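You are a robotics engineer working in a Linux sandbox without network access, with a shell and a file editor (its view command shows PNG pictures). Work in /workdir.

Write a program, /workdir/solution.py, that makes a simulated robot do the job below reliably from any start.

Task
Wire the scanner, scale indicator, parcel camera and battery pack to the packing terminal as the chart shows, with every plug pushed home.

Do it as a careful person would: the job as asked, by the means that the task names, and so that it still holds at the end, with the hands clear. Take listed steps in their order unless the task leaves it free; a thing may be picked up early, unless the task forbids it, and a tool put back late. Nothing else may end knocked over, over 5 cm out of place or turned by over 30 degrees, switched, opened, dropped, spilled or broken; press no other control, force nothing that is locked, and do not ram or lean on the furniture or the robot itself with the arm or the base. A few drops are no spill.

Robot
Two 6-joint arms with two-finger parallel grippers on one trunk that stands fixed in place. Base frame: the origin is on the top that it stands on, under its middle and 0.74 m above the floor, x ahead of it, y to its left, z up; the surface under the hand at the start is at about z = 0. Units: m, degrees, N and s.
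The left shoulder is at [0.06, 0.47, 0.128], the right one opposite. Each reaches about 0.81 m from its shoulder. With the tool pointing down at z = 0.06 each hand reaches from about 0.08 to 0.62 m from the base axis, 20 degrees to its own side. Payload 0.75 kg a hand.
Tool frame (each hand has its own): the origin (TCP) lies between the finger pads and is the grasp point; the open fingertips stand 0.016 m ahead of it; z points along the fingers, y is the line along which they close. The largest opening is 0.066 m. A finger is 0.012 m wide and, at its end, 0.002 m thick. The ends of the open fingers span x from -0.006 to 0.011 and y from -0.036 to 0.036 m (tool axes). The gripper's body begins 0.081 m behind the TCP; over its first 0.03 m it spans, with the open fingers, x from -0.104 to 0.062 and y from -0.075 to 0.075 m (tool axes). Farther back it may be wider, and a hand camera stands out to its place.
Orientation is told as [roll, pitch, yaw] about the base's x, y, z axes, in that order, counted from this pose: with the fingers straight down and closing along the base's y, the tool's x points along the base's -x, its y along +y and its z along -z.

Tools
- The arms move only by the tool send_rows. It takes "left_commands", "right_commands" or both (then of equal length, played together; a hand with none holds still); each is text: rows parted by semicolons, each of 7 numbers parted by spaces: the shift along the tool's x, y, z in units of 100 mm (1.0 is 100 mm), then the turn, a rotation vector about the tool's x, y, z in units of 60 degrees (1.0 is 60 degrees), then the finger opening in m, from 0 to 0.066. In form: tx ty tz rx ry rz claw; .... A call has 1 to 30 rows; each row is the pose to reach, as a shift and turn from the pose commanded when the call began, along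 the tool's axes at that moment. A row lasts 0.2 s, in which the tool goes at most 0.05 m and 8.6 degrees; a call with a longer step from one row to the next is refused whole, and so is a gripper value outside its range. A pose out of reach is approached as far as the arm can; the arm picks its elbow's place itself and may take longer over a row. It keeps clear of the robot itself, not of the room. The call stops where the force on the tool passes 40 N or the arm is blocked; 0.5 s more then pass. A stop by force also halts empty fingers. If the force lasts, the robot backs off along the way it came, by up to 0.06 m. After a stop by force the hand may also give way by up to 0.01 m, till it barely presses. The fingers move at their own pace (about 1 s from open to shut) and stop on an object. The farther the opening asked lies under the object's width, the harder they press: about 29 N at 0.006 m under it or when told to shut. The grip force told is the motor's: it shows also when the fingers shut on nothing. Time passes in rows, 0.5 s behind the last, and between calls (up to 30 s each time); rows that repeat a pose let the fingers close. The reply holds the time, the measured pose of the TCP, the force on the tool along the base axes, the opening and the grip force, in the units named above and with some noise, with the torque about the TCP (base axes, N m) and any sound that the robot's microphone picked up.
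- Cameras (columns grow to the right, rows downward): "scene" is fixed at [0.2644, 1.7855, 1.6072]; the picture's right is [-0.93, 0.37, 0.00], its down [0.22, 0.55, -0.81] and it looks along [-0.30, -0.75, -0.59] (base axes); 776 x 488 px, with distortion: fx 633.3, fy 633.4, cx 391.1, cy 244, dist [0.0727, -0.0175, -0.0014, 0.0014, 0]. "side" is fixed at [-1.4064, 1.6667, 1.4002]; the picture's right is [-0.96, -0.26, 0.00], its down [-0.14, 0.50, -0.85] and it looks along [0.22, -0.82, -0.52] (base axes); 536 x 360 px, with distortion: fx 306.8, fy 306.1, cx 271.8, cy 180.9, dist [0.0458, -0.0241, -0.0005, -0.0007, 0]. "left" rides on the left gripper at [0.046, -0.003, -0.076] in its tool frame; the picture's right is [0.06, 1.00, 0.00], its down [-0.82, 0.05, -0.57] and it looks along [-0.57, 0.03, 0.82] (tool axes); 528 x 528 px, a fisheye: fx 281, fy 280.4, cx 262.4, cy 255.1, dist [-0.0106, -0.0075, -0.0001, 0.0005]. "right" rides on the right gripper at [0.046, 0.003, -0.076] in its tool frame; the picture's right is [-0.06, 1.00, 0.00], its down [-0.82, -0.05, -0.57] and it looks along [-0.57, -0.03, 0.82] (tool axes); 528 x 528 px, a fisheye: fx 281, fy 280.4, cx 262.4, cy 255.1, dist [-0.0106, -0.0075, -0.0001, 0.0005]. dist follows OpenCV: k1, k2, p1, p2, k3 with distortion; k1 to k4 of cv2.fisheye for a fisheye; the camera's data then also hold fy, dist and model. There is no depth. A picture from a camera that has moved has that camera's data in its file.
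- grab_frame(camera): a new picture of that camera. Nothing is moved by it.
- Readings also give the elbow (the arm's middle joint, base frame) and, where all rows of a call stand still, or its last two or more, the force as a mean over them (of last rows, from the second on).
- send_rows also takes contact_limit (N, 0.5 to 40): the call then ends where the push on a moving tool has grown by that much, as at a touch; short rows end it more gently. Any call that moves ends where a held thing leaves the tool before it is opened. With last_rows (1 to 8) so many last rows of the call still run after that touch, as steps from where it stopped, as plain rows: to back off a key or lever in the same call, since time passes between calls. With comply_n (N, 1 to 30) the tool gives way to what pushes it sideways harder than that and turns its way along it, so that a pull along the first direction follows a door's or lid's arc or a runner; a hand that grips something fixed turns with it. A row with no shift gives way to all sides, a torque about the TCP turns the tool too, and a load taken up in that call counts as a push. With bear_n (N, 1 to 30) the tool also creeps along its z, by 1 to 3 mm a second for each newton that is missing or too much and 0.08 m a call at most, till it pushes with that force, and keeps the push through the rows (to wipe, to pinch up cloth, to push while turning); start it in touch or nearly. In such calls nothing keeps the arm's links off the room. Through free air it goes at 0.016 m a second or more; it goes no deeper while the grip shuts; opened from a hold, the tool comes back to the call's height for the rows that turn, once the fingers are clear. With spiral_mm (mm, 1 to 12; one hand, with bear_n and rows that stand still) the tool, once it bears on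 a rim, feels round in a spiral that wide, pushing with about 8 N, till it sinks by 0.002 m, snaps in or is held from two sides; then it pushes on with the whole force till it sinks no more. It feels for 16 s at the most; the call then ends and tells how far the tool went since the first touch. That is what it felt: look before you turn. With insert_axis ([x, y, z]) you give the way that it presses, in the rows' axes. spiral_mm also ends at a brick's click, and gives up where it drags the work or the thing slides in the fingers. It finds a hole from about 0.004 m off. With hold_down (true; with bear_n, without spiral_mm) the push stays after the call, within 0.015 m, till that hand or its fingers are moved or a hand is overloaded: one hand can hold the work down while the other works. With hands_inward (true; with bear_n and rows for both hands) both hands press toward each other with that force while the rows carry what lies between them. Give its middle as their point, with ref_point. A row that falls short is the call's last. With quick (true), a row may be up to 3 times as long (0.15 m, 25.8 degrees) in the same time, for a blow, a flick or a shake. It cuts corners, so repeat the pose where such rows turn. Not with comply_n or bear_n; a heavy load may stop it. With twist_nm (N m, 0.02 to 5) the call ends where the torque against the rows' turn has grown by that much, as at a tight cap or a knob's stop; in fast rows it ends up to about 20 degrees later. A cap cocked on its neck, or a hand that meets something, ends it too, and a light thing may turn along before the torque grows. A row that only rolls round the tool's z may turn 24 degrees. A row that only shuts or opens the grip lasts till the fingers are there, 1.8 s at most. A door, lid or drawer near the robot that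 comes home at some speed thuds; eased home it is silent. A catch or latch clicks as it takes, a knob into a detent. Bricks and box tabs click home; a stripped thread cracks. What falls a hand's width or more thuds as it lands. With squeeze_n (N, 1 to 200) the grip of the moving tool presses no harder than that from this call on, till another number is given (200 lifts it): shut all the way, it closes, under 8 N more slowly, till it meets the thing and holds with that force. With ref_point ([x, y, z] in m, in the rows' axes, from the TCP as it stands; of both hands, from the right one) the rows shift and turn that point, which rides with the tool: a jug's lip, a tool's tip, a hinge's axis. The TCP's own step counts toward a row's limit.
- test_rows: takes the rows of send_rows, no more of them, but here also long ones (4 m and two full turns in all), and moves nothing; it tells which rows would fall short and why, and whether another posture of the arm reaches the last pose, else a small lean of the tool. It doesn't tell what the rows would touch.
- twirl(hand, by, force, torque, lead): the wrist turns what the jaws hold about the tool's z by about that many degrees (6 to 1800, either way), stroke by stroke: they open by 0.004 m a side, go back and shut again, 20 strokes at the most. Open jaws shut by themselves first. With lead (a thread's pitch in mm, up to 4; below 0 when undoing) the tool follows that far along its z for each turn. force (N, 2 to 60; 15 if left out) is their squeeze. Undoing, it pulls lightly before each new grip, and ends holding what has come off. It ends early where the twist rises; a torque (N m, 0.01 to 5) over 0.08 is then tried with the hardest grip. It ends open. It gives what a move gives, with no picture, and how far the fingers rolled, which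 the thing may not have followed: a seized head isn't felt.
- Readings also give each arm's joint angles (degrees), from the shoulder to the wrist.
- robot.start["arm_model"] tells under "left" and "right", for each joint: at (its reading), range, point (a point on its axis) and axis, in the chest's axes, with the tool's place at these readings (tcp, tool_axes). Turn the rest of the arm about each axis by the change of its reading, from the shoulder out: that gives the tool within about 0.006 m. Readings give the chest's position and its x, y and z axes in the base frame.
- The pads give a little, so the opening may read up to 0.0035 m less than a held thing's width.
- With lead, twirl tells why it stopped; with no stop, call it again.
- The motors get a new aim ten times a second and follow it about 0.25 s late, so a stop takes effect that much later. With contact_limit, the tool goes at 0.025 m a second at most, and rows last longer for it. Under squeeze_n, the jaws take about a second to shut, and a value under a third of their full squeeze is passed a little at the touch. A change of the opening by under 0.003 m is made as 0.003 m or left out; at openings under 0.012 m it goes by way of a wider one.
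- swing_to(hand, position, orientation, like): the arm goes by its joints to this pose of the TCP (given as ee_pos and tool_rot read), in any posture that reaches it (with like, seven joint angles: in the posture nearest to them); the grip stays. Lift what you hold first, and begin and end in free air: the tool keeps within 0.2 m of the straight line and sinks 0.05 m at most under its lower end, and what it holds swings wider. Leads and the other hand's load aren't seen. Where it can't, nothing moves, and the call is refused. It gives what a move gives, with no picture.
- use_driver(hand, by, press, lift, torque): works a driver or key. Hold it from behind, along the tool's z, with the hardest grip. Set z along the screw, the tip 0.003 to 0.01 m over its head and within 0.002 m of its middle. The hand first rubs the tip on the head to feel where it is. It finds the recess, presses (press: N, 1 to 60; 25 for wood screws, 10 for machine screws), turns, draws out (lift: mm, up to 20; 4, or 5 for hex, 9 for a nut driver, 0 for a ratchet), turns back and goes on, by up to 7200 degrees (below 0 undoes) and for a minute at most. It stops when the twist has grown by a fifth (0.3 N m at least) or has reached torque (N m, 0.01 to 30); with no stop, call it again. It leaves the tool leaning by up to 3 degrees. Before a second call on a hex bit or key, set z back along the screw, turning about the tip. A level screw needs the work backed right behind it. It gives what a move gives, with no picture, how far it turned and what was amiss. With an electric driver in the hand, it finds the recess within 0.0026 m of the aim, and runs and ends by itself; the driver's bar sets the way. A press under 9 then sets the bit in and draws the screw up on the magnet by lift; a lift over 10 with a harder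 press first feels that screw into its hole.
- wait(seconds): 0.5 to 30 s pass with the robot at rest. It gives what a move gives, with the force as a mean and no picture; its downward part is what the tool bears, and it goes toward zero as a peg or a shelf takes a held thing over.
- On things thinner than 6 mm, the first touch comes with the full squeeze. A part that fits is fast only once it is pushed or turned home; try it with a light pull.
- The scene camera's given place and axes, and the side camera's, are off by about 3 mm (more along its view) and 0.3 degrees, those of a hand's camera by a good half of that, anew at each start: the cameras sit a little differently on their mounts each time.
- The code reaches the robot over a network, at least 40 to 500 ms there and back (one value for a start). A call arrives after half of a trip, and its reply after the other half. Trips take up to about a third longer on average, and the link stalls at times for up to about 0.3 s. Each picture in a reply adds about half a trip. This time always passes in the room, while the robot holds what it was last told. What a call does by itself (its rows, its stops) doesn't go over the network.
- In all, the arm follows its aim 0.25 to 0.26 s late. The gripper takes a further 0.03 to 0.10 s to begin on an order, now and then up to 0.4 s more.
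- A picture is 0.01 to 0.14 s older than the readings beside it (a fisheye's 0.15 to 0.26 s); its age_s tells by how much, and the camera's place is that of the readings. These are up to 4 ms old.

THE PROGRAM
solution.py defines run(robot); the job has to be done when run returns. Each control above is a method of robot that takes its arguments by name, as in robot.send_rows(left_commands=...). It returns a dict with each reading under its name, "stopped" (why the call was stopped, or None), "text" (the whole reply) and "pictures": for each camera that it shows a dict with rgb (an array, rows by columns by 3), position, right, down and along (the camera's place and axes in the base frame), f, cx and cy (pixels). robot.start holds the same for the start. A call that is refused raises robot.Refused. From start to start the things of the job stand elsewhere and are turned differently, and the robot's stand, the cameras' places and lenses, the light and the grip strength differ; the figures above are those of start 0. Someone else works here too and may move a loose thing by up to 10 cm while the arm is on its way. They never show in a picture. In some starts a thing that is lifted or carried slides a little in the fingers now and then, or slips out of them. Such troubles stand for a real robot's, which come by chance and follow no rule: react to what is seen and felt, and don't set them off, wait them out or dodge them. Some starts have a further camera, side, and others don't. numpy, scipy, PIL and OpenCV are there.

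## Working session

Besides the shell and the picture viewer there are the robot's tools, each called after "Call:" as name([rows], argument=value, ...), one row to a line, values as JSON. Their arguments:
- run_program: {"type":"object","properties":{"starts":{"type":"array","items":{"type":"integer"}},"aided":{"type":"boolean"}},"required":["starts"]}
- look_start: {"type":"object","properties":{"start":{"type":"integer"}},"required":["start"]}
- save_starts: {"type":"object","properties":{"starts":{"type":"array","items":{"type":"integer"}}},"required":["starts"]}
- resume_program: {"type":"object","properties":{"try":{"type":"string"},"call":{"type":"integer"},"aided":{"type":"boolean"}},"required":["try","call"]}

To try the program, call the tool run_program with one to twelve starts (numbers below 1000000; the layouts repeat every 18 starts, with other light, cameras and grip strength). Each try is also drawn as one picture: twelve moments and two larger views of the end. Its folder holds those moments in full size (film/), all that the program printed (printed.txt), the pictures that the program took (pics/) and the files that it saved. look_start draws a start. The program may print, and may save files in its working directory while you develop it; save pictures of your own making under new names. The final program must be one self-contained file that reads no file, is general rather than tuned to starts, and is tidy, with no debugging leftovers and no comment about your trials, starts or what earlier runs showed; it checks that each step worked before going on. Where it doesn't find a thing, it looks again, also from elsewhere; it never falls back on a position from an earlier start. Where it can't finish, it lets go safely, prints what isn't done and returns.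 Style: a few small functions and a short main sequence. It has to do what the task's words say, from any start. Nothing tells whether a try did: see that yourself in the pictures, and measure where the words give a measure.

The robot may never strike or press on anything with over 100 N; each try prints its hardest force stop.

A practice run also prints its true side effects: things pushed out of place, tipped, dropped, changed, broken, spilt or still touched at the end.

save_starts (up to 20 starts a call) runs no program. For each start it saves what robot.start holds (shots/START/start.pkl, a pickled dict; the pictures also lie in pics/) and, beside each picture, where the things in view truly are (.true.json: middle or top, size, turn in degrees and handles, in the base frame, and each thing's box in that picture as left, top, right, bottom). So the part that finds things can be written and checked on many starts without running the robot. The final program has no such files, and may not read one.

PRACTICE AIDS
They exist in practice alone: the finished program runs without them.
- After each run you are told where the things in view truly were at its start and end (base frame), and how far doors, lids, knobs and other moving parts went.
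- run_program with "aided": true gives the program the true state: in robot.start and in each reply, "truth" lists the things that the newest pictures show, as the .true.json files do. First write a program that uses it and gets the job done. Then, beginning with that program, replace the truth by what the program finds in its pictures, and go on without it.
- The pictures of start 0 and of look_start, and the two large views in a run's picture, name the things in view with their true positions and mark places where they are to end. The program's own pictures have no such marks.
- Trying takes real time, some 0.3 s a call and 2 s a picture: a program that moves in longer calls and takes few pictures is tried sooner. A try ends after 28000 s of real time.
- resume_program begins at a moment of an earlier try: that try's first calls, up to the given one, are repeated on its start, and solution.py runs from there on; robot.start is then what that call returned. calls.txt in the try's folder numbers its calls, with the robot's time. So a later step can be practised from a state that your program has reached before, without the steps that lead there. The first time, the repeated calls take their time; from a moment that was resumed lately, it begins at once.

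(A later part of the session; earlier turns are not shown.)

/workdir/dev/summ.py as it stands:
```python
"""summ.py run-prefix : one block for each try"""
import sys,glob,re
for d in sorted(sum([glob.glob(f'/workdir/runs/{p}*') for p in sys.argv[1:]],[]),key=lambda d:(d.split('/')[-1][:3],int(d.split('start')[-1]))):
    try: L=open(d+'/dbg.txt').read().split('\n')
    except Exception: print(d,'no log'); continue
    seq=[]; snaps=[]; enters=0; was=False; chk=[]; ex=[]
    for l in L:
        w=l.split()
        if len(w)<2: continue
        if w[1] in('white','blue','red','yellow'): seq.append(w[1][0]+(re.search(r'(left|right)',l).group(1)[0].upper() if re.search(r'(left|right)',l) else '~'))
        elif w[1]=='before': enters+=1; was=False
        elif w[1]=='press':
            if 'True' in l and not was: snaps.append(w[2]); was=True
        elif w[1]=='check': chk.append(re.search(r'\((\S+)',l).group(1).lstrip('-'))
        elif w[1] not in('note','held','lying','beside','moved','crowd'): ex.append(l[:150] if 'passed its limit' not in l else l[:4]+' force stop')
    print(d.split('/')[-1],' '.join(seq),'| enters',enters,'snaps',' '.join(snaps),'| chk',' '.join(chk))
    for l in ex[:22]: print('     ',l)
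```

```bash
cd /workdir; python dev/summ.py 020 | cut -c1-200
```

```text
020_start2 yL rR rL bR wL wL bR rR yL | enters 8 snaps 21 24 18 21 18 21 21 | chk 14.8 14.6 15.2 15.2 14.9 15.3 14.9 14.7
      86  rides blue [(0.068, red), (0.077, red)] 
      88  aside -85,-217@0 0.0 
      237  force stop
      294 END 8 {} 
020_start5 yL rL rR bL wL wL bL rL yL | enters 8 snaps 15 21 21 18 24 18 24 18 | chk 14.8 14.5 15.3 14.9 14.7 15.5 15.2 14.5
      59  aside -85,-217@0 0.13 
      167  rides white [(0.03, white)] 
      191  force stop
      303 END 8 {} 
020_start9 yL rR rL bL yL wL wL bL wL yL rL | enters 10 snaps 21 21 18 21 15 18 15 15 | chk 14.9 14.9 15.1 15.3 15.1 15.4 15.3 14.8
      87  aside -85,-217@0 0.0 
      138  aside -85,217@0 0.0 
      156  rides white [(0.131, white)] 
      186  rides blue [(0.031, white)] 
      188  aside -85,117@0 0.0 
      347 END 8 {} 
020_start13 yL rR rR bR yL wL wL bL rR yL | enters 8 snaps 24 15 15 15 21 21 15 15 | chk 14.8 14.3 14.9 15.1 14.9 15.3 15.3 15.2
      87  aside -85,-217@0 0.0 
      138  aside -85,227@0 0.13 
      231  force stop
      315 END 8 {} 
020_start15 yL rR bR wL rL wL bL yL wL yL rR | enters 8 snaps 21 15 18 18 21 18 15 21 | chk 15.1 14.9 15.3 14.7 14.9 14.9 15.2 14.9 14.7
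      26  unclear yellow (-190.4 168.3 6.0 | 0 0 14) 0.5540540540540541 
      153  aside -85,-217@0 0.0 
      174  rides blue [(0.037, white)] 
      176  aside -85,117@0 0.0 
      216  force stop
      224  aside -85,217@0 0.0 
      322  force stop
      322  force stop
      338  push again red -0.025 -0.00028996042246620495 
      355  force stop
      371 END 8 {-0.025: 1} 
020_start16 yL rR rR bR yL wL bL wL yL rR | enters 8 snaps 18 18 18 24 15 18 15 12 | chk 15.0 14.7 15.4 15.0 15.1 15.5 14.7 14.9
      87  aside -85,-217@0 0.0 
      105  rides blue [(0.106, blue), (0.105, blue)] 
      138  aside -85,217@0 0.0 
      187  rides white [(0.042, blue), (0.051, blue), (0.114, white)] 
      314 END 8 {} 
```

Call:
run_program(starts=[36,37,39,40,42,43,44,46,47,48,50,53])

```text
start 36: the program ran to its end; ended at 502 s after 299 calls; force stops 0; side effects: none; picture: runs/021_start36/film.png
truly, at the start (base frame, m): yellow lead middle [0.276, 0.386, 0.003]; yellow plug middle [0.395, 0.37, 0.006], turned -119.0 degrees; yellow plug middle [0.353, 0.295, 0.006], turned -119.0 degrees; white lead middle [0.219, 0.161, 0.003]; white plug middle [0.33, 0.21, 0.006], turned -87.0 degrees; white plug middle [0.335, 0.124, 0.006], turned -87.0 degrees; blue lead middle [0.193, 0.053, 0.003]; blue plug middle [0.314, 0.041, 0.007], turned -116.0 degrees; blue plug middle [0.276, -0.036, 0.007], turned -116.0 degrees; red lead middle [0.211, -0.229, 0.003]; red plug middle [0.277, -0.129, 0.007], turned -55.0 degrees; red plug middle [0.327, -0.2, 0.007], turned -55.0 degrees; wiring chart middle [0.633, 0.001, 0.165], turned -88.0 degrees; short divider strip middle [0.33, -0.35, 0.033], turned -90.0 degrees; short divider strip middle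 [0.374, -0.35, 0.033], turned -90.0 degrees; long divider strip middle [0.286, -0.35, 0.033], turned -90.0 degrees
truly, at the end (base frame, m): yellow lead middle [0.312, 0.215, 0.02]; yellow plug middle [0.407, 0.335, 0.032], turned -90.0 degrees; yellow plug middle [0.407, 0.095, 0.032], turned -90.0 degrees; white lead middle [0.298, 0.191, 0.015]; white plug middle [0.41, 0.235, 0.032], turned -90.0 degrees; white plug middle [0.41, 0.145, 0.032], turned -90.0 degrees; blue lead middle [0.298, -0.051, 0.015]; blue plug middle [0.409, -0.005, 0.032], turned -90.0 degrees; blue plug middle [0.409, -0.095, 0.032], turned -90.0 degrees; red lead middle [0.312, -0.075, 0.02]; red plug middle [0.408, 0.045, 0.032], turned -90.0 degrees; red plug middle [0.408, -0.195, 0.032], turned -90.0 degrees; long divider strip middle [0.286, -0.35, 0.033], turned -90.0 degrees; short divider strip middle [0.33, -0.35, 0.033], turned -90.0 degrees; long divider strip middle [0.242, -0.35, 0.033], turned -90.0 degrees; short divider strip middle [0.374, -0.35, 0.033], turned -90.0 degrees

start 37: the program ran to its end; ended at 413 s after 307 calls; force stops 0; side effects: none; picture: runs/021_start37/film.png
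truly, at the start (base frame, m): yellow lead middle [0.246, 0.325, 0.003]; yellow plug middle [0.365, 0.313, 0.006], turned -117.0 degrees; yellow plug middle [0.326, 0.237, 0.006], turned -117.0 degrees; white lead middle [0.272, 0.052, 0.004]; white plug middle [0.339, 0.154, 0.006], turned -56.0 degrees; white plug middle [0.388, 0.082, 0.006], turned -53.0 degrees; blue lead middle [0.32, -0.004, 0.003]; blue plug middle [0.439, 0.021, 0.007], turned -99.0 degrees; blue plug middle [0.425, -0.064, 0.007], turned -99.0 degrees; red lead middle [0.24, -0.189, 0.003]; red plug middle [0.346, -0.133, 0.007], turned -84.0 degrees; red plug middle [0.356, -0.218, 0.007], turned -84.0 degrees; long divider strip middle [0.336, -0.35, 0.033], turned -90.0 degrees; short divider strip middle [0.38, -0.35, 0.033], turned -90.0 degrees; long divider strip middle [0.292, -0.35, 0.033], turned -90.0 degrees; short divider strip middle [0.424, -0.35, 0.033], turned -90.0 degrees
truly, at the end (base frame, m): yellow lead middle [0.362, 0.215, 0.021]; yellow plug middle [0.457, 0.335, 0.032], turned -90.0 degrees; yellow plug middle [0.457, 0.095, 0.032], turned -90.0 degrees; white lead middle [0.348, 0.191, 0.015]; white plug middle [0.46, 0.235, 0.032], turned -90.0 degrees; white plug middle [0.46, 0.145, 0.032], turned -90.0 degrees; blue lead middle [0.348, -0.051, 0.015]; blue plug middle [0.459, -0.005, 0.032], turned -90.0 degrees; blue plug middle [0.46, -0.095, 0.032], turned -90.0 degrees; red lead middle [0.363, -0.074, 0.02]; red plug middle [0.458, 0.045, 0.032], turned -90.0 degrees; red plug middle [0.458, -0.195, 0.032], turned -90.0 degrees; long divider strip middle [0.292, -0.35, 0.033], turned -90.0 degrees; long divider strip middle [0.336, -0.35, 0.033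], turned -90.0 degrees; short divider strip middle [0.38, -0.35, 0.033], turned -90.0 degrees; strip stand middle [0.358, -0.35, 0.011], turned -90.0 degrees

start 39: the program ran to its end; ended at 534 s after 342 calls; force stops 1, the hardest at 40 N; side effects: none; picture: runs/021_start39/film.png
truly, at the start (base frame, m): yellow lead middle [0.28, 0.267, 0.003]; yellow plug middle [0.374, 0.34, 0.006], turned -74.0 degrees; yellow plug middle [0.399, 0.258, 0.006], turned -74.0 degrees; white lead middle [0.269, 0.22, 0.005]; white plug middle [0.391, 0.194, 0.006], turned -119.0 degrees; white plug middle [0.342, 0.129, 0.006], turned -118.0 degrees; blue lead middle [0.325, -0.013, 0.003]; blue plug middle [0.416, 0.067, 0.007], turned -70.0 degrees; blue plug middle [0.446, -0.014, 0.007], turned -70.0 degrees; red lead middle [0.231, -0.174, 0.003]; red plug middle [0.329, -0.105, 0.007], turned -76.0 degrees; red plug middle [0.35, -0.189, 0.007], turned -76.0 degrees; wiring chart middle [0.686, 0.011, 0.165], turned -91.0 degrees; long divider strip middle [0.336, -0.35, 0.033], turned -90.0 degrees; short divider strip middle [0.38, -0.35, 0.033], turned -90.0 degrees; long divider strip middle [0.292, -0.35, 0.033], turned -90.0 degrees
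truly, at the end (base frame, m): yellow lead middle [0.362, 0.215, 0.02]; yellow plug middle [0.457, 0.335, 0.032], turned -89.0 degrees; yellow plug middle [0.457, 0.095, 0.032], turned -90.0 degrees; white lead middle [0.348, 0.191, 0.015]; white plug middle [0.46, 0.235, 0.032], turned -90.0 degrees; white plug middle [0.46, 0.145, 0.032], turned -90.0 degrees; blue lead middle [0.348, -0.052, 0.015]; blue plug middle [0.459, -0.005, 0.032], turned -91.0 degrees; blue plug middle [0.459, -0.095, 0.032], turned -90.0 degrees; red lead middle [0.362, -0.074, 0.021]; red plug middle [0.458, 0.045, 0.032], turned -90.0 degrees; red plug middle [0.458, -0.195, 0.032], turned -90.0 degrees; long divider strip middle [0.292, -0.35, 0.033], turned -90.0 degrees; long divider strip middle [0.336, -0.35, 0.033], turned -90.0 degrees; short divider strip middle [0.38, -0.35, 0.033], turned -90.0 degrees; strip stand middle [0.358, -0.35, 0.011], turned -90.0 degrees

start 40: the program did not end by itself; ended at 372 s after 276 calls; force stops 1, the hardest at 40 N; side effects: none; picture: runs/021_start40/film.png
truly, at the start (base frame, m): yellow lead middle [0.209, 0.226, 0.004]; yellow plug middle [0.329, 0.221, 0.006], turned -112.0 degrees; yellow plug middle [0.293, 0.143, 0.006], turned -114.0 degrees; white lead middle [0.317, 0.207, 0.003]; white plug middle [0.439, 0.205, 0.006], turned -111.0 degrees; white plug middle [0.408, 0.125, 0.006], turned -112.0 degrees; blue lead middle [0.24, 0.037, 0.003]; blue plug middle [0.361, 0.049, 0.007], turned -105.0 degrees; blue plug middle [0.338, -0.034, 0.007], turned -105.0 degrees; red lead middle [0.306, -0.08, 0.003]; red plug middle [0.427, -0.064, 0.007], turned -107.0 degrees; red plug middle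 [0.402, -0.147, 0.007], turned -107.0 degrees; long divider strip middle [0.292, -0.35, 0.033], turned -90.0 degrees; long divider strip middle [0.336, -0.35, 0.033], turned -90.0 degrees; short divider strip middle [0.38, -0.35, 0.033], turned -90.0 degrees; wiring chart middle [0.686, 0.07, 0.165], turned -90.0 degrees
truly, at the end (base frame, m): yellow lead middle [0.362, 0.215, 0.02]; yellow plug middle [0.457, 0.335, 0.032], turned -90.0 degrees; yellow plug middle [0.457, 0.095, 0.032], turned -90.0 degrees; white lead middle [0.348, 0.191, 0.015]; white plug middle [0.46, 0.235, 0.032], turned -90.0 degrees; white plug middle [0.46, 0.145, 0.032], turned -90.0 degrees; blue lead middle [0.348, -0.051, 0.016]; blue plug middle [0.459, -0.005, 0.032], turned -90.0 degrees; blue plug middle [0.459, -0.095, 0.032], turned -90.0 degrees; red lead middle [0.327, -0.205, 0.009]; red plug middle [0.396, -0.141, 0.007], turned -85.0 degrees; red plug middle [0.458, -0.195, 0.032], turned -90.0 degrees; short divider strip middle [0.38, -0.35, 0.033], turned -90.0 degrees; short divider strip middle [0.424, -0.35, 0.033], turned -90.0 degrees; strip stand middle [0.358, -0.35, 0.011], turned -90.0 degrees; long divider strip middle [0.336, -0.35, 0.033], turned -90.0 degrees

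start 42: the program ran to its end; ended at 559 s after 383 calls; force stops 0; side effects: none; picture: runs/021_start42/film.png
truly, at the start (base frame, m): yellow lead middle [0.173, 0.263, 0.004]; yellow plug middle [0.29, 0.283, 0.006], turned -102.0 degrees; yellow plug middle [0.274, 0.199, 0.006], turned -101.0 degrees; white lead middle [0.288, 0.275, 0.003]; white plug middle [0.408, 0.255, 0.006], turned -120.0 degrees; white plug middle [0.364, 0.18, 0.006], turned -120.0 degrees; blue lead middle [0.317, 0.023, 0.003]; blue plug middle [0.394, 0.117, 0.007], turned -60.0 degrees; blue plug middle [0.436, 0.042, 0.007], turned -60.0 degrees; red lead middle [0.327, -0.125, 0.003]; red plug middle [0.395, -0.027, 0.007], turned -56.0 degrees; red plug middle [0.443, -0.098, 0.007], turned -56.0 degrees; long divider strip middle [0.336, -0.3, 0.033], turned -90.0 degrees; short divider strip middle [0.38, -0.3, 0.033], turned -90.0 degrees; long divider strip middle [0.292, -0.3, 0.033], turned -90.0 degrees; short divider strip middle [0.424, -0.3, 0.033], turned -90.0 degrees
truly, at the end (base frame, m): yellow lead middle [0.362, 0.265, 0.02]; yellow plug middle [0.457, 0.385, 0.032], turned -89.0 degrees; yellow plug middle [0.457, 0.145, 0.032], turned -90.0 degrees; white lead middle [0.348, 0.241, 0.015]; white plug middle [0.46, 0.285, 0.032], turned -90.0 degrees; white plug middle [0.46, 0.195, 0.032], turned -90.0 degrees; blue lead middle [0.348, -0.002, 0.015]; blue plug middle [0.459, 0.045, 0.032], turned -90.0 degrees; blue plug middle [0.459, -0.045, 0.032], turned -90.0 degrees; red lead middle [0.362, -0.024, 0.02]; red plug middle [0.458, 0.095, 0.032], turned -90.0 degrees; red plug middle [0.458, -0.145, 0.032], turned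 -90.0 degrees; long divider strip middle [0.292, -0.3, 0.033], turned -90.0 degrees; long divider strip middle [0.336, -0.3, 0.033], turned -90.0 degrees; short divider strip middle [0.38, -0.3, 0.033], turned -90.0 degrees; strip stand middle [0.358, -0.3, 0.011], turned -90.0 degrees

start 43: the program ran to its end; ended at 455 s after 348 calls; force stops 1, the hardest at 40 N; side effects: none; picture: runs/021_start43/film.png
truly, at the start (base frame, m): yellow lead middle [0.316, 0.368, 0.003]; yellow plug middle [0.435, 0.37, 0.006], turned -110.0 degrees; yellow plug middle [0.405, 0.289, 0.006], turned -110.0 degrees; white lead middle [0.249, 0.156, 0.003]; white plug middle [0.363, 0.199, 0.006], turned -90.0 degrees; white plug middle [0.362, 0.113, 0.006], turned -90.0 degrees; blue lead middle [0.274, 0.051, 0.003]; blue plug middle [0.395, 0.05, 0.007], turned -111.0 degrees; blue plug middle [0.364, -0.03, 0.007], turned -111.0 degrees; red lead middle [0.347, -0.251, 0.003]; red plug middle [0.443, -0.185, 0.007], turned -73.0 degrees; red plug middle [0.468, -0.267, 0.007], turned -73.0 degrees; wiring chart middle [0.668, 0.071, 0.165], turned -93.0 degrees; long divider strip middle [0.336, -0.35, 0.033], turned -90.0 degrees; short divider strip middle [0.38, -0.35, 0.033], turned -90.0 degrees; long divider strip middle [0.292, -0.35, 0.033], turned -90.0 degrees
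truly, at the end (base frame, m): yellow lead middle [0.362, 0.215, 0.021]; yellow plug middle [0.457, 0.335, 0.032], turned -90.0 degrees; yellow plug middle [0.457, 0.095, 0.032], turned -90.0 degrees; white lead middle [0.348, 0.191, 0.015]; white plug middle [0.46, 0.235, 0.032], turned -90.0 degrees; white plug middle [0.46, 0.145, 0.032], turned -90.0 degrees; blue lead middle [0.348, -0.051, 0.015]; blue plug middle [0.459, -0.005, 0.032], turned -90.0 degrees; blue plug middle [0.46, -0.095, 0.032], turned -90.0 degrees; red lead middle [0.363, -0.072, 0.02]; red plug middle [0.458, 0.045, 0.032], turned -90.0 degrees; red plug middle [0.458, -0.195, 0.032], turned -90.0 degrees; long divider strip middle [0.291, -0.346, 0.033], turned -75.0 degrees; short divider strip middle [0.334, -0.335, 0.033], turned -75.0 degrees; long divider strip middle [0.249, -0.357, 0.033], turned -75.0 degrees; short divider strip middle [0.379, -0.343, 0.033], turned -75.0 degrees
Trying anew: the fingers don't get down on the red plug

start 44: the program ran to its end; ended at 479 s after 312 calls; force stops 0; side effects: none; picture: runs/021_start44/film.png
truly, at the start (base frame, m): yellow lead middle [0.31, 0.241, 0.003]; yellow plug middle [0.396, 0.324, 0.006], turned -67.0 degrees; yellow plug middle [0.43, 0.245, 0.006], turned -67.0 degrees; white lead middle [0.24, 0.113, 0.003]; white plug middle [0.353, 0.156, 0.006], turned -90.0 degrees; white plug middle [0.353, 0.07, 0.006], turned -90.0 degrees; blue lead middle [0.302, 0.006, 0.003]; blue plug middle [0.421, 0.025, 0.007], turned -102.0 degrees; blue plug middle [0.404, -0.06, 0.007], turned -102.0 degrees; red lead middle [0.323, -0.193, 0.003]; red plug middle [0.411, -0.112, 0.007], turned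 -69.0 degrees; red plug middle [0.442, -0.192, 0.007], turned -69.0 degrees; long divider strip middle [0.336, -0.35, 0.033], turned -90.0 degrees; short divider strip middle [0.38, -0.35, 0.033], turned -90.0 degrees; long divider strip middle [0.292, -0.35, 0.033], turned -90.0 degrees; short divider strip middle [0.424, -0.35, 0.033], turned -90.0 degrees
truly, at the end (base frame, m): yellow lead middle [0.362, 0.215, 0.021]; yellow plug middle [0.457, 0.335, 0.032], turned -90.0 degrees; yellow plug middle [0.457, 0.095, 0.032], turned -90.0 degrees; white lead middle [0.348, 0.191, 0.015]; white plug middle [0.46, 0.235, 0.032], turned -90.0 degrees; white plug middle [0.46, 0.145, 0.032], turned -90.0 degrees; blue lead middle [0.348, -0.051, 0.015]; blue plug middle [0.459, -0.005, 0.032], turned -90.0 degrees; blue plug middle [0.459, -0.095, 0.032], turned -90.0 degrees; red lead middle [0.362, -0.075, 0.02]; red plug middle [0.458, 0.045, 0.032], turned -90.0 degrees; red plug middle [0.458, -0.195, 0.032], turned -90.0 degrees; long divider strip middle [0.292, -0.35, 0.033], turned -90.0 degrees; long divider strip middle [0.336, -0.35, 0.033], turned -90.0 degrees; short divider strip middle [0.38, -0.35, 0.033], turned -90.0 degrees; strip stand middle [0.358, -0.35, 0.011], turned -90.0 degrees

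start 46: the program ran to its end; ended at 443 s after 317 calls; force stops 1, the hardest at 40 N; side effects: none; picture: runs/021_start46/film.png
truly, at the start (base frame, m): yellow lead middle [0.299, 0.456, 0.003]; yellow plug middle [0.418, 0.456, 0.006], turned -111.0 degrees; yellow plug middle [0.387, 0.375, 0.006], turned -111.0 degrees; white lead middle [0.271, 0.287, 0.003]; white plug middle [0.39, 0.314, 0.006], turned -98.0 degrees; white plug middle [0.377, 0.228, 0.006], turned -98.0 degrees; blue lead middle [0.26, 0.148, 0.003]; blue plug middle [0.381, 0.153, 0.007], turned -108.0 degrees; blue plug middle [0.354, 0.071, 0.007], turned -108.0 degrees; red lead middle [0.32, 0.085, 0.004]; red plug middle [0.438, 0.072, 0.007], turned -117.0 degrees; red plug middle [0.399, -0.005, 0.007], turned -117.0 degrees; ink carton middle [0.358, -0.45, 0.025], turned -90.0 degrees; green ink bottle middle [0.431, -0.59, 0.04], turned -110.0 degrees; blue ink bottle middle [0.357, -0.59, 0.04], turned -110.0 degrees; green ink bottle middle [0.283, -0.59, 0.04], turned -90.0 degrees
truly, at the end (base frame, m): yellow lead middle [0.363, 0.315, 0.02]; yellow plug middle [0.457, 0.435, 0.032], turned -90.0 degrees; yellow plug middle [0.457, 0.195, 0.032], turned -90.0 degrees; white lead middle [0.348, 0.291, 0.015]; white plug middle [0.46, 0.335, 0.032], turned -90.0 degrees; white plug middle [0.46, 0.245, 0.032], turned -90.0 degrees; blue lead middle [0.348, 0.049, 0.015]; blue plug middle [0.459, 0.095, 0.032], turned -90.0 degrees; blue plug middle [0.459, 0.005, 0.032], turned -90.0 degrees; red lead middle [0.362, 0.026, 0.02]; red plug middle [0.458, 0.145, 0.032], turned -90.0 degrees; red plug middle [0.458, -0.095, 0.032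], turned -90.0 degrees; ink carton middle [0.358, -0.45, 0.025], turned -90.0 degrees; long divider strip middle [0.292, -0.25, 0.033], turned -90.0 degrees; long divider strip middle [0.336, -0.25, 0.033], turned -90.0 degrees; short divider strip middle [0.38, -0.25, 0.033], turned -90.0 degrees

start 47: the program ran to its end; ended at 497 s after 343 calls; force stops 1, the hardest at 40 N; side effects: none; picture: runs/021_start47/film.png
truly, at the start (base frame, m): yellow lead middle [0.278, 0.333, 0.003]; yellow plug middle [0.392, 0.37, 0.006], turned -93.0 degrees; yellow plug middle [0.387, 0.284, 0.006], turned -93.0 degrees; white lead middle [0.254, 0.167, 0.003]; white plug middle [0.375, 0.167, 0.006], turned -111.0 degrees; white plug middle [0.345, 0.086, 0.006], turned -111.0 degrees; blue lead middle [0.256, 0.003, 0.003]; blue plug middle [0.376, 0.023, 0.007], turned -101.0 degrees; blue plug middle [0.359, -0.061, 0.007], turned -101.0 degrees; red lead middle [0.309, -0.201, 0.003]; red plug middle [0.391, -0.115, 0.007], turned -65.0 degrees; red plug middle [0.428, -0.192, 0.007], turned -65.0 degrees; long divider strip middle [0.336, -0.35, 0.033], turned -90.0 degrees; wiring chart middle [0.666, 0.07, 0.165], turned -91.0 degrees; short divider strip middle [0.38, -0.35, 0.033], turned -90.0 degrees; long divider strip middle [0.292, -0.35, 0.033], turned -90.0 degrees
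truly, at the end (base frame, m): yellow lead middle [0.362, 0.215, 0.02]; yellow plug middle [0.457, 0.335, 0.032], turned -90.0 degrees; yellow plug middle [0.457, 0.095, 0.032], turned -90.0 degrees; white lead middle [0.348, 0.191, 0.015]; white plug middle [0.46, 0.235, 0.032], turned -90.0 degrees; white plug middle [0.46, 0.145, 0.032], turned -90.0 degrees; blue lead middle [0.348, -0.051, 0.015]; blue plug middle [0.459, -0.005, 0.032], turned -90.0 degrees; blue plug middle [0.459, -0.095, 0.032], turned -90.0 degrees; red lead middle [0.362, -0.074, 0.02]; red plug middle [0.458, 0.045, 0.032], turned -90.0 degrees; red plug middle [0.458, -0.195, 0.032], turned -90.0 degrees; long divider strip middle [0.292, -0.35, 0.033], turned -90.0 degrees; long divider strip middle [0.336, -0.35, 0.033], turned -90.0 degrees; short divider strip middle [0.38, -0.35, 0.033], turned -90.0 degrees; strip stand middle [0.358, -0.35, 0.011], turned -90.0 degrees

start 48: the program ran to its end; ended at 501 s after 312 calls; force stops 0; side effects: none; picture: runs/021_start48/film.png
truly, at the start (base frame, m): yellow lead middle [0.303, 0.255, 0.003]; yellow plug middle [0.379, 0.347, 0.006], turned -61.0 degrees; yellow plug middle [0.421, 0.272, 0.006], turned -61.0 degrees; white lead middle [0.246, 0.095, 0.004]; white plug middle [0.338, 0.184, 0.006], turned -63.0 degrees; white plug middle [0.361, 0.101, 0.006], turned -63.0 degrees; blue lead middle [0.272, 0.008, 0.004]; blue plug middle [0.381, 0.061, 0.007], turned -81.0 degrees; blue plug middle [0.389, -0.022, 0.007], turned -86.0 degrees; red lead middle [0.264, -0.132, 0.003]; red plug middle [0.383, -0.126, 0.007], turned -109.0 degrees; red plug middle [0.356, -0.208, 0.007], turned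 -109.0 degrees; wiring chart middle [0.663, 0.137, 0.165], turned -89.0 degrees; long divider strip middle [0.336, -0.35, 0.033], turned -90.0 degrees; short divider strip middle [0.38, -0.35, 0.033], turned -90.0 degrees; long divider strip middle [0.292, -0.35, 0.033], turned -90.0 degrees
truly, at the end (base frame, m): yellow lead middle [0.363, 0.215, 0.019]; yellow plug middle [0.457, 0.335, 0.032], turned -90.0 degrees; yellow plug middle [0.457, 0.095, 0.032], turned -90.0 degrees; white lead middle [0.348, 0.191, 0.013]; white plug middle [0.46, 0.235, 0.032], turned -90.0 degrees; white plug middle [0.46, 0.145, 0.032], turned -90.0 degrees; blue lead middle [0.348, -0.051, 0.015]; blue plug middle [0.459, -0.005, 0.031], turned -90.0 degrees; blue plug middle [0.459, -0.095, 0.032], turned -90.0 degrees; red lead middle [0.363, -0.075, 0.02]; red plug middle [0.458, 0.045, 0.032], turned -90.0 degrees; red plug middle [0.458, -0.195, 0.032], turned -90.0 degrees; long divider strip middle [0.292, -0.35, 0.033], turned -90.0 degrees; long divider strip middle [0.336, -0.35, 0.033], turned -90.0 degrees; short divider strip middle [0.38, -0.35, 0.033], turned -90.0 degrees; strip stand middle [0.358, -0.35, 0.011], turned -90.0 degrees

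start 50: the program ran to its end; ended at 485 s after 352 calls; force stops 2, the hardest at 40 N; side effects: none; picture: runs/021_start50/film.png
truly, at the start (base frame, m): yellow lead middle [0.325, 0.24, 0.003]; yellow plug middle [0.4, 0.323, 0.006], turned -55.0 degrees; yellow plug middle [0.449, 0.252, 0.006], turned -55.0 degrees; white lead middle [0.267, 0.144, 0.003]; white plug middle [0.379, 0.192, 0.006], turned -87.0 degrees; white plug middle [0.383, 0.107, 0.006], turned -87.0 degrees; blue lead middle [0.307, -0.039, 0.005]; blue plug middle [0.398, 0.035, 0.007], turned -68.0 degrees; blue plug middle [0.429, -0.045, 0.007], turned -68.0 degrees; red lead middle [0.178, -0.057, 0.003]; red plug middle [0.29, -0.015, 0.007], turned -91.0 degrees; red plug middle [0.289, -0.101, 0.007], turned -91.0 degrees; long divider strip middle [0.336, -0.35, 0.033], turned -90.0 degrees; short divider strip middle [0.38, -0.35, 0.033], turned -90.0 degrees; long divider strip middle [0.292, -0.35, 0.033], turned -90.0 degrees; short divider strip middle [0.424, -0.35, 0.033], turned -90.0 degrees
truly, at the end (base frame, m): yellow lead middle [0.363, 0.22, 0.02]; yellow plug middle [0.457, 0.335, 0.032], turned -90.0 degrees; yellow plug middle [0.457, 0.095, 0.032], turned -90.0 degrees; white lead middle [0.348, 0.191, 0.015]; white plug middle [0.46, 0.235, 0.032], turned -90.0 degrees; white plug middle [0.46, 0.145, 0.032], turned -90.0 degrees; blue lead middle [0.35, -0.042, 0.015]; blue plug middle [0.459, -0.005, 0.032], turned -90.0 degrees; blue plug middle [0.459, -0.095, 0.032], turned -90.0 degrees; red lead middle [0.363, -0.074, 0.017]; red plug middle [0.458, 0.045, 0.032], turned -90.0 degrees; red plug middle [0.458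, -0.195, 0.032], turned -90.0 degrees; long divider strip middle [0.292, -0.35, 0.033], turned -90.0 degrees; long divider strip middle [0.336, -0.35, 0.033], turned -90.0 degrees; short divider strip middle [0.38, -0.35, 0.033], turned -90.0 degrees; strip stand middle [0.358, -0.35, 0.011], turned -90.0 degrees
Trying anew: a cable lies too near the red plug

start 53: the program ran to its end; ended at 450 s after 339 calls; force stops 0; side effects: none; picture: runs/021_start53/film.png
truly, at the start (base frame, m): yellow lead middle [0.251, 0.391, 0.003]; yellow plug middle [0.356, 0.445, 0.006], turned -84.0 degrees; yellow plug middle [0.366, 0.36, 0.006], turned -84.0 degrees; white lead middle [0.219, 0.251, 0.003]; white plug middle [0.327, 0.308, 0.006], turned -83.0 degrees; white plug middle [0.338, 0.223, 0.006], turned -83.0 degrees; blue lead middle [0.212, 0.114, 0.004]; blue plug middle [0.333, 0.125, 0.007], turned -106.0 degrees; blue plug middle [0.309, 0.042, 0.007], turned -105.0 degrees; red lead middle [0.271, 0.032, 0.003]; red plug middle [0.389, 0.047, 0.007], turned -104.0 degrees; red plug middle [0.37, -0.037, 0.007], turned -104.0 degrees; ink carton middle [0.308, -0.45, 0.025], turned -90.0 degrees; green ink bottle middle [0.381, -0.59, 0.04], turned -110.0 degrees; ink carton leaflet middle [0.587, -0.45, 0.133], turned -90.0 degrees; blue ink bottle middle [0.307, -0.59, 0.04], turned -110.0 degrees
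truly, at the end (base frame, m): yellow lead middle [0.312, 0.315, 0.02]; yellow plug middle [0.407, 0.435, 0.032], turned -90.0 degrees; yellow plug middle [0.407, 0.195, 0.032], turned -90.0 degrees; white lead middle [0.298, 0.291, 0.015]; white plug middle [0.41, 0.335, 0.032], turned -90.0 degrees; white plug middle [0.41, 0.245, 0.032], turned -90.0 degrees; blue lead middle [0.298, 0.052, 0.015]; blue plug middle [0.409, 0.095, 0.032], turned -90.0 degrees; blue plug middle [0.409, 0.005, 0.032], turned -90.0 degrees; red lead middle [0.313, 0.026, 0.017]; red plug middle [0.408, 0.145, 0.032], turned -90.0 degrees; red plug middle [0.408, -0.095, 0.032], turned -90.0 degrees; ink carton middle [0.308, -0.45, 0.025], turned -90.0 degrees; long divider strip middle [0.286, -0.25, 0.033], turned -90.0 degrees; short divider strip middle [0.33, -0.25, 0.033], turned -90.0 degrees; long divider strip middle [0.242, -0.25, 0.033], turned -90.0 degrees
Trying anew: a cable lies too near the blue plug
```

```bash
cd /workdir; python dev/summ.py 021 | cut -c1-200 | grep -v -E " aside | rides "
```

```text
021_start36 yL rR wL rR bR bR wL yL rR | enters 9 snaps 24 15 21 15 18 18 15 15 | chk 14.9 14.9 15.4 14.7 15.5 15.2 15.1 14.9
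      299 END 8 {} 
021_start37 yL rR rR bR yL wL wL bL rR yL | enters 8 snaps 21 21 15 21 18 15 15 18 | chk 14.8 14.6 15.2 14.7 15.1 15.1 14.9 14.8
      307 END 8 {} 
021_start39 yL rR rR bR yL wL wL bL rR yL | enters 8 snaps 18 24 18 21 18 21 18 | chk 14.6 14.7 19.1 14.9 14.6 15.3 15.4 14.8 14.8
      235  force stop
      307  push again blue -0.075 0.004105166799944094 
      342 END 8 {} 
021_start40 yL rR wL rR bR bR yL wL yL rR | enters 7 snaps 18 15 24 18 24 24 | chk 
      183  force stop
021_start42 yL rR wL rL bR bL yL wL yL r~ rL | enters 11 snaps 21 24 18 21 21 24 21 26 | chk 15.1 14.7 15.4 15.2 15.4 15.6 15.0 15.2
      383 END 8 {} 
021_start43 yL rR rR rR rR bR wL wL bR rR yL | enters 8 snaps 15 18 18 18 18 15 18 21 | chk 14.8 14.5 15.1 14.6 15.0 15.2 15.2 14.7
      84 TROUBLE the fingers dont get down on the red plug 
      109  tug red -4,-338@6 -43,-344@6 -113,-316@6 0.7 right 22 
      123   pinched -44,-343@6 (-43.5 -342.4 2.0 | 0 -22 6) 0.0022 [-5.2  1.  12.8] 
      291  force stop
      348 END 8 {-0.265: 1} 
021_start44 yL rR rR bR yL wL wL bR rR yL | enters 8 snaps 15 24 21 24 18 15 15 18 | chk 14.8 14.7 15.1 14.6 15.1 15.2 15.0 14.7
      312 END 8 {} 
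021_start46 yL rR rL bL wL wL bL rL yL | enters 8 snaps 18 18 21 15 18 15 21 | chk 20.8 14.8 14.7 14.9 15.3 15.0 15.3 15.1 14.7
      157  force stop
      277  push again red -0.265 0.0058355363097980645 
      317 END 8 {} 
021_start47 yL rR wL rR bR bR wL yL rR | enters 12 snaps 18 15 18 18 21 18 21 21 | chk 14.7 14.7 15.1 14.9 15.1 15.4 15.2 14.9
      318  force stop
      343 END 8 {} 
021_start48 yL rR wL rR bR bL wL yL rR | enters 8 snaps 21 21 15 21 18 18 26 21 | chk 14.8 14.6 15.8 14.8 15.1 15.1 15.1 14.4
      312 END 8 {} 
021_start50 yL rR rR rR bR yL wL wL rL bR rR yL | enters 8 snaps 21 21 18 15 24 18 24 | chk 15.0 14.8 16.1 14.8 15.8 15.3 15.5 14.7
      26  unclear red (-183.0 -84.7 6.5 | 0 0 -1) 0.6376811594202898 
      60 TROUBLE a cable lies too near the red plug 
      67  tug red -184,-171@-1 -224,-172@-1 -299,-173@-1 0.65 right 22 
      76   pinched -224,-171@-1 (-224.3 -171.6 2.1 | 0 -22 -1) 0.0025 [-2.1 -1.7  9.5] 
      210  force stop
      230  draws back 
      293  force stop
      352 END 8 {-0.265: 1} 
021_start53 yL rR bR bL bL yL wL wL rL bL rL yL | enters 8 snaps 18 15 24 15 21 24 18 18 | chk 15.0 14.6 15.1 15.2 15.1 15.5 15.1 15.0
      86 TROUBLE a cable lies too near the blue plug 
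      95  tug blue -115,-130@-7 -194,-117@-15 -252,-69@-15 0.48 left 22 
      103   pinched -194,-118@-12 (-193.8 -117.7 2.4 | 0 -22 -12) 0.0024 [-0.1  0.4  8.7] 
      339 END 8 {-0.165: 1} 
```

```bash
cd /workdir; ls; ls runs | tail -30; ls runs/021_start40; tail -40 runs/021_start40/dbg.txt; tail -20 runs/021_start40/printed.txt; tail -5 runs/021_start40/calls.txt
```

```text
dev
pics
runs
shots
solution.py
start0
view
018_start14
018_start15
018_start16
018_start17
018_start18
018_start27
019_start12
019_start13
019_start15
019_start16
019_start4
019_start9
020_start13
020_start15
020_start16
020_start2
020_start5
020_start9
021_start36
021_start37
021_start39
021_start40
021_start42
021_start43
021_start44
021_start46
021_start47
021_start48
021_start50
021_start53
calls.txt
dbg.txt
film
film.png
pics
printed.txt
solution.py
212 white (-65.5 56.1 6.0 | 0 0 -25) 0.075 False (left, 22) 
214   note {y: [-80,213@-4], w: [-66,56@-25], r: [-76,-211@5]} 
214   crowd 0.0 [0.0, 0.0, 0.0, 0.0, 0.0] 
216   lying (-66.2 56.2 7.4 | -0 2 -25) 0.98 
220   held (0.6 -0.5 -2.6 | -0 -24 -0) 0.94 plug (-66.4 56.0 7.6 | 0 1 -25) 0.0109 
222   held (-0.3 -0.8 -1.9 | 0 -22 -0) 0.98 plug (-44.4 76.0 30.1 | 0 -1 -0) 0.0109 
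224   held (-0.1 -0.7 -2.1 | 0 -23 -0) 0.95 plug (-38.8 74.4 31.7 | -0 1 0) 0.0109 
225   before (-31.3 74.6 31.8 | -0 0 0) 
227   press 3 1.8 [-7.9  6.1  0.3] False 
228   press 6 3.6 [-13.7   8.5   0.5] False 
229   press 9 6.4 [-12.1   4.9   0. ] False 
230   press 12 8.1 [-19.9   8.7   0.4] False 
231   press 15 8.9 [-23.6   9.7   0.9] False 
232   press 18 9.4 [-24.5   7.1   1.7] False 
233   press 21 9.9 [-26.3   6.4   1.7] False 
234   press 24 13.8 [-28.    6.3   0.2] True 
235   press 26 13.8 [-35.5  11.8   3.8] True 
237   held (0.3 -0.7 -2.4 | -0 -23 -0) 0.9 plug (-15.8 74.8 32.8 | -0 0 0) 0.0109 
241   note {y: [-80,213@-3], r: [-76,-211@5]} 
241 yellow (-80.1 213.4 6.0 | 0 0 -3) 0.025 False (left, 22) 
243   note {y: [-80,213@-3], r: [-76,-211@5]} 
243   crowd 0.0 [0.0, 0.0, 0.0, 0.0, 0.0] 
245   lying (-79.8 212.7 6.1 | -0 0 -3) 1.0 
249   held (0.7 -0.8 -0.2 | -0 -22 -0) 0.96 plug (-79.4 213.5 6.5 | 0 0 -4) 0.0168 
251   held (0.6 -0.8 -0.2 | 0 -21 0) 0.99 plug (-39.4 24.1 32.3 | -0 -1 -0) 0.0168 
253   held (0.8 -0.8 -0.4 | 0 -22 0) 0.94 plug (-34.5 24.4 31.9 | 0 0 0) 0.0168 
254   before (-26.7 24.4 31.7 | 0 0 -0) 
256   press 3 0.7 [-6.6  3.2  3. ] False 
257   press 6 1.0 [-10.1   3.    2. ] False 
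258   press 9 2.8 [-16.    9.4  -0.8] False 
259   press 12 3.7 [-17.7   7.9   0.9] False 
260   press 15 4.7 [-22.9   8.9   0.8] False 
261   press 18 4.8 [-24.5   7.8   1.7] False 
262   press 21 5.2 [-26.9   8.1   1. ] False 
263   press 24 9.4 [-28.3   7.4  -1.3] True 
265   held (0.9 -0.9 -0.5 | 0 -21 0) 0.94 plug (-14.9 25.2 32.3 | -1 -1 0) 0.0168 
269   note {r: [-76,-211@4]} 
269 red (-75.8 -211.0 6.5 | 0 0 4) -0.025 False (right, 38) 
274   note {r: [-77,-210@5]} 
274   crowd 0.0 [0.0, 0.0, 0.0, 0.0, 0.0] 
272 367.8 s swing_to
273 369.4 s send_rows
274 369.6 s grab_frame
275 371.4 s send_rows
276 371.5 s grab_frame
```

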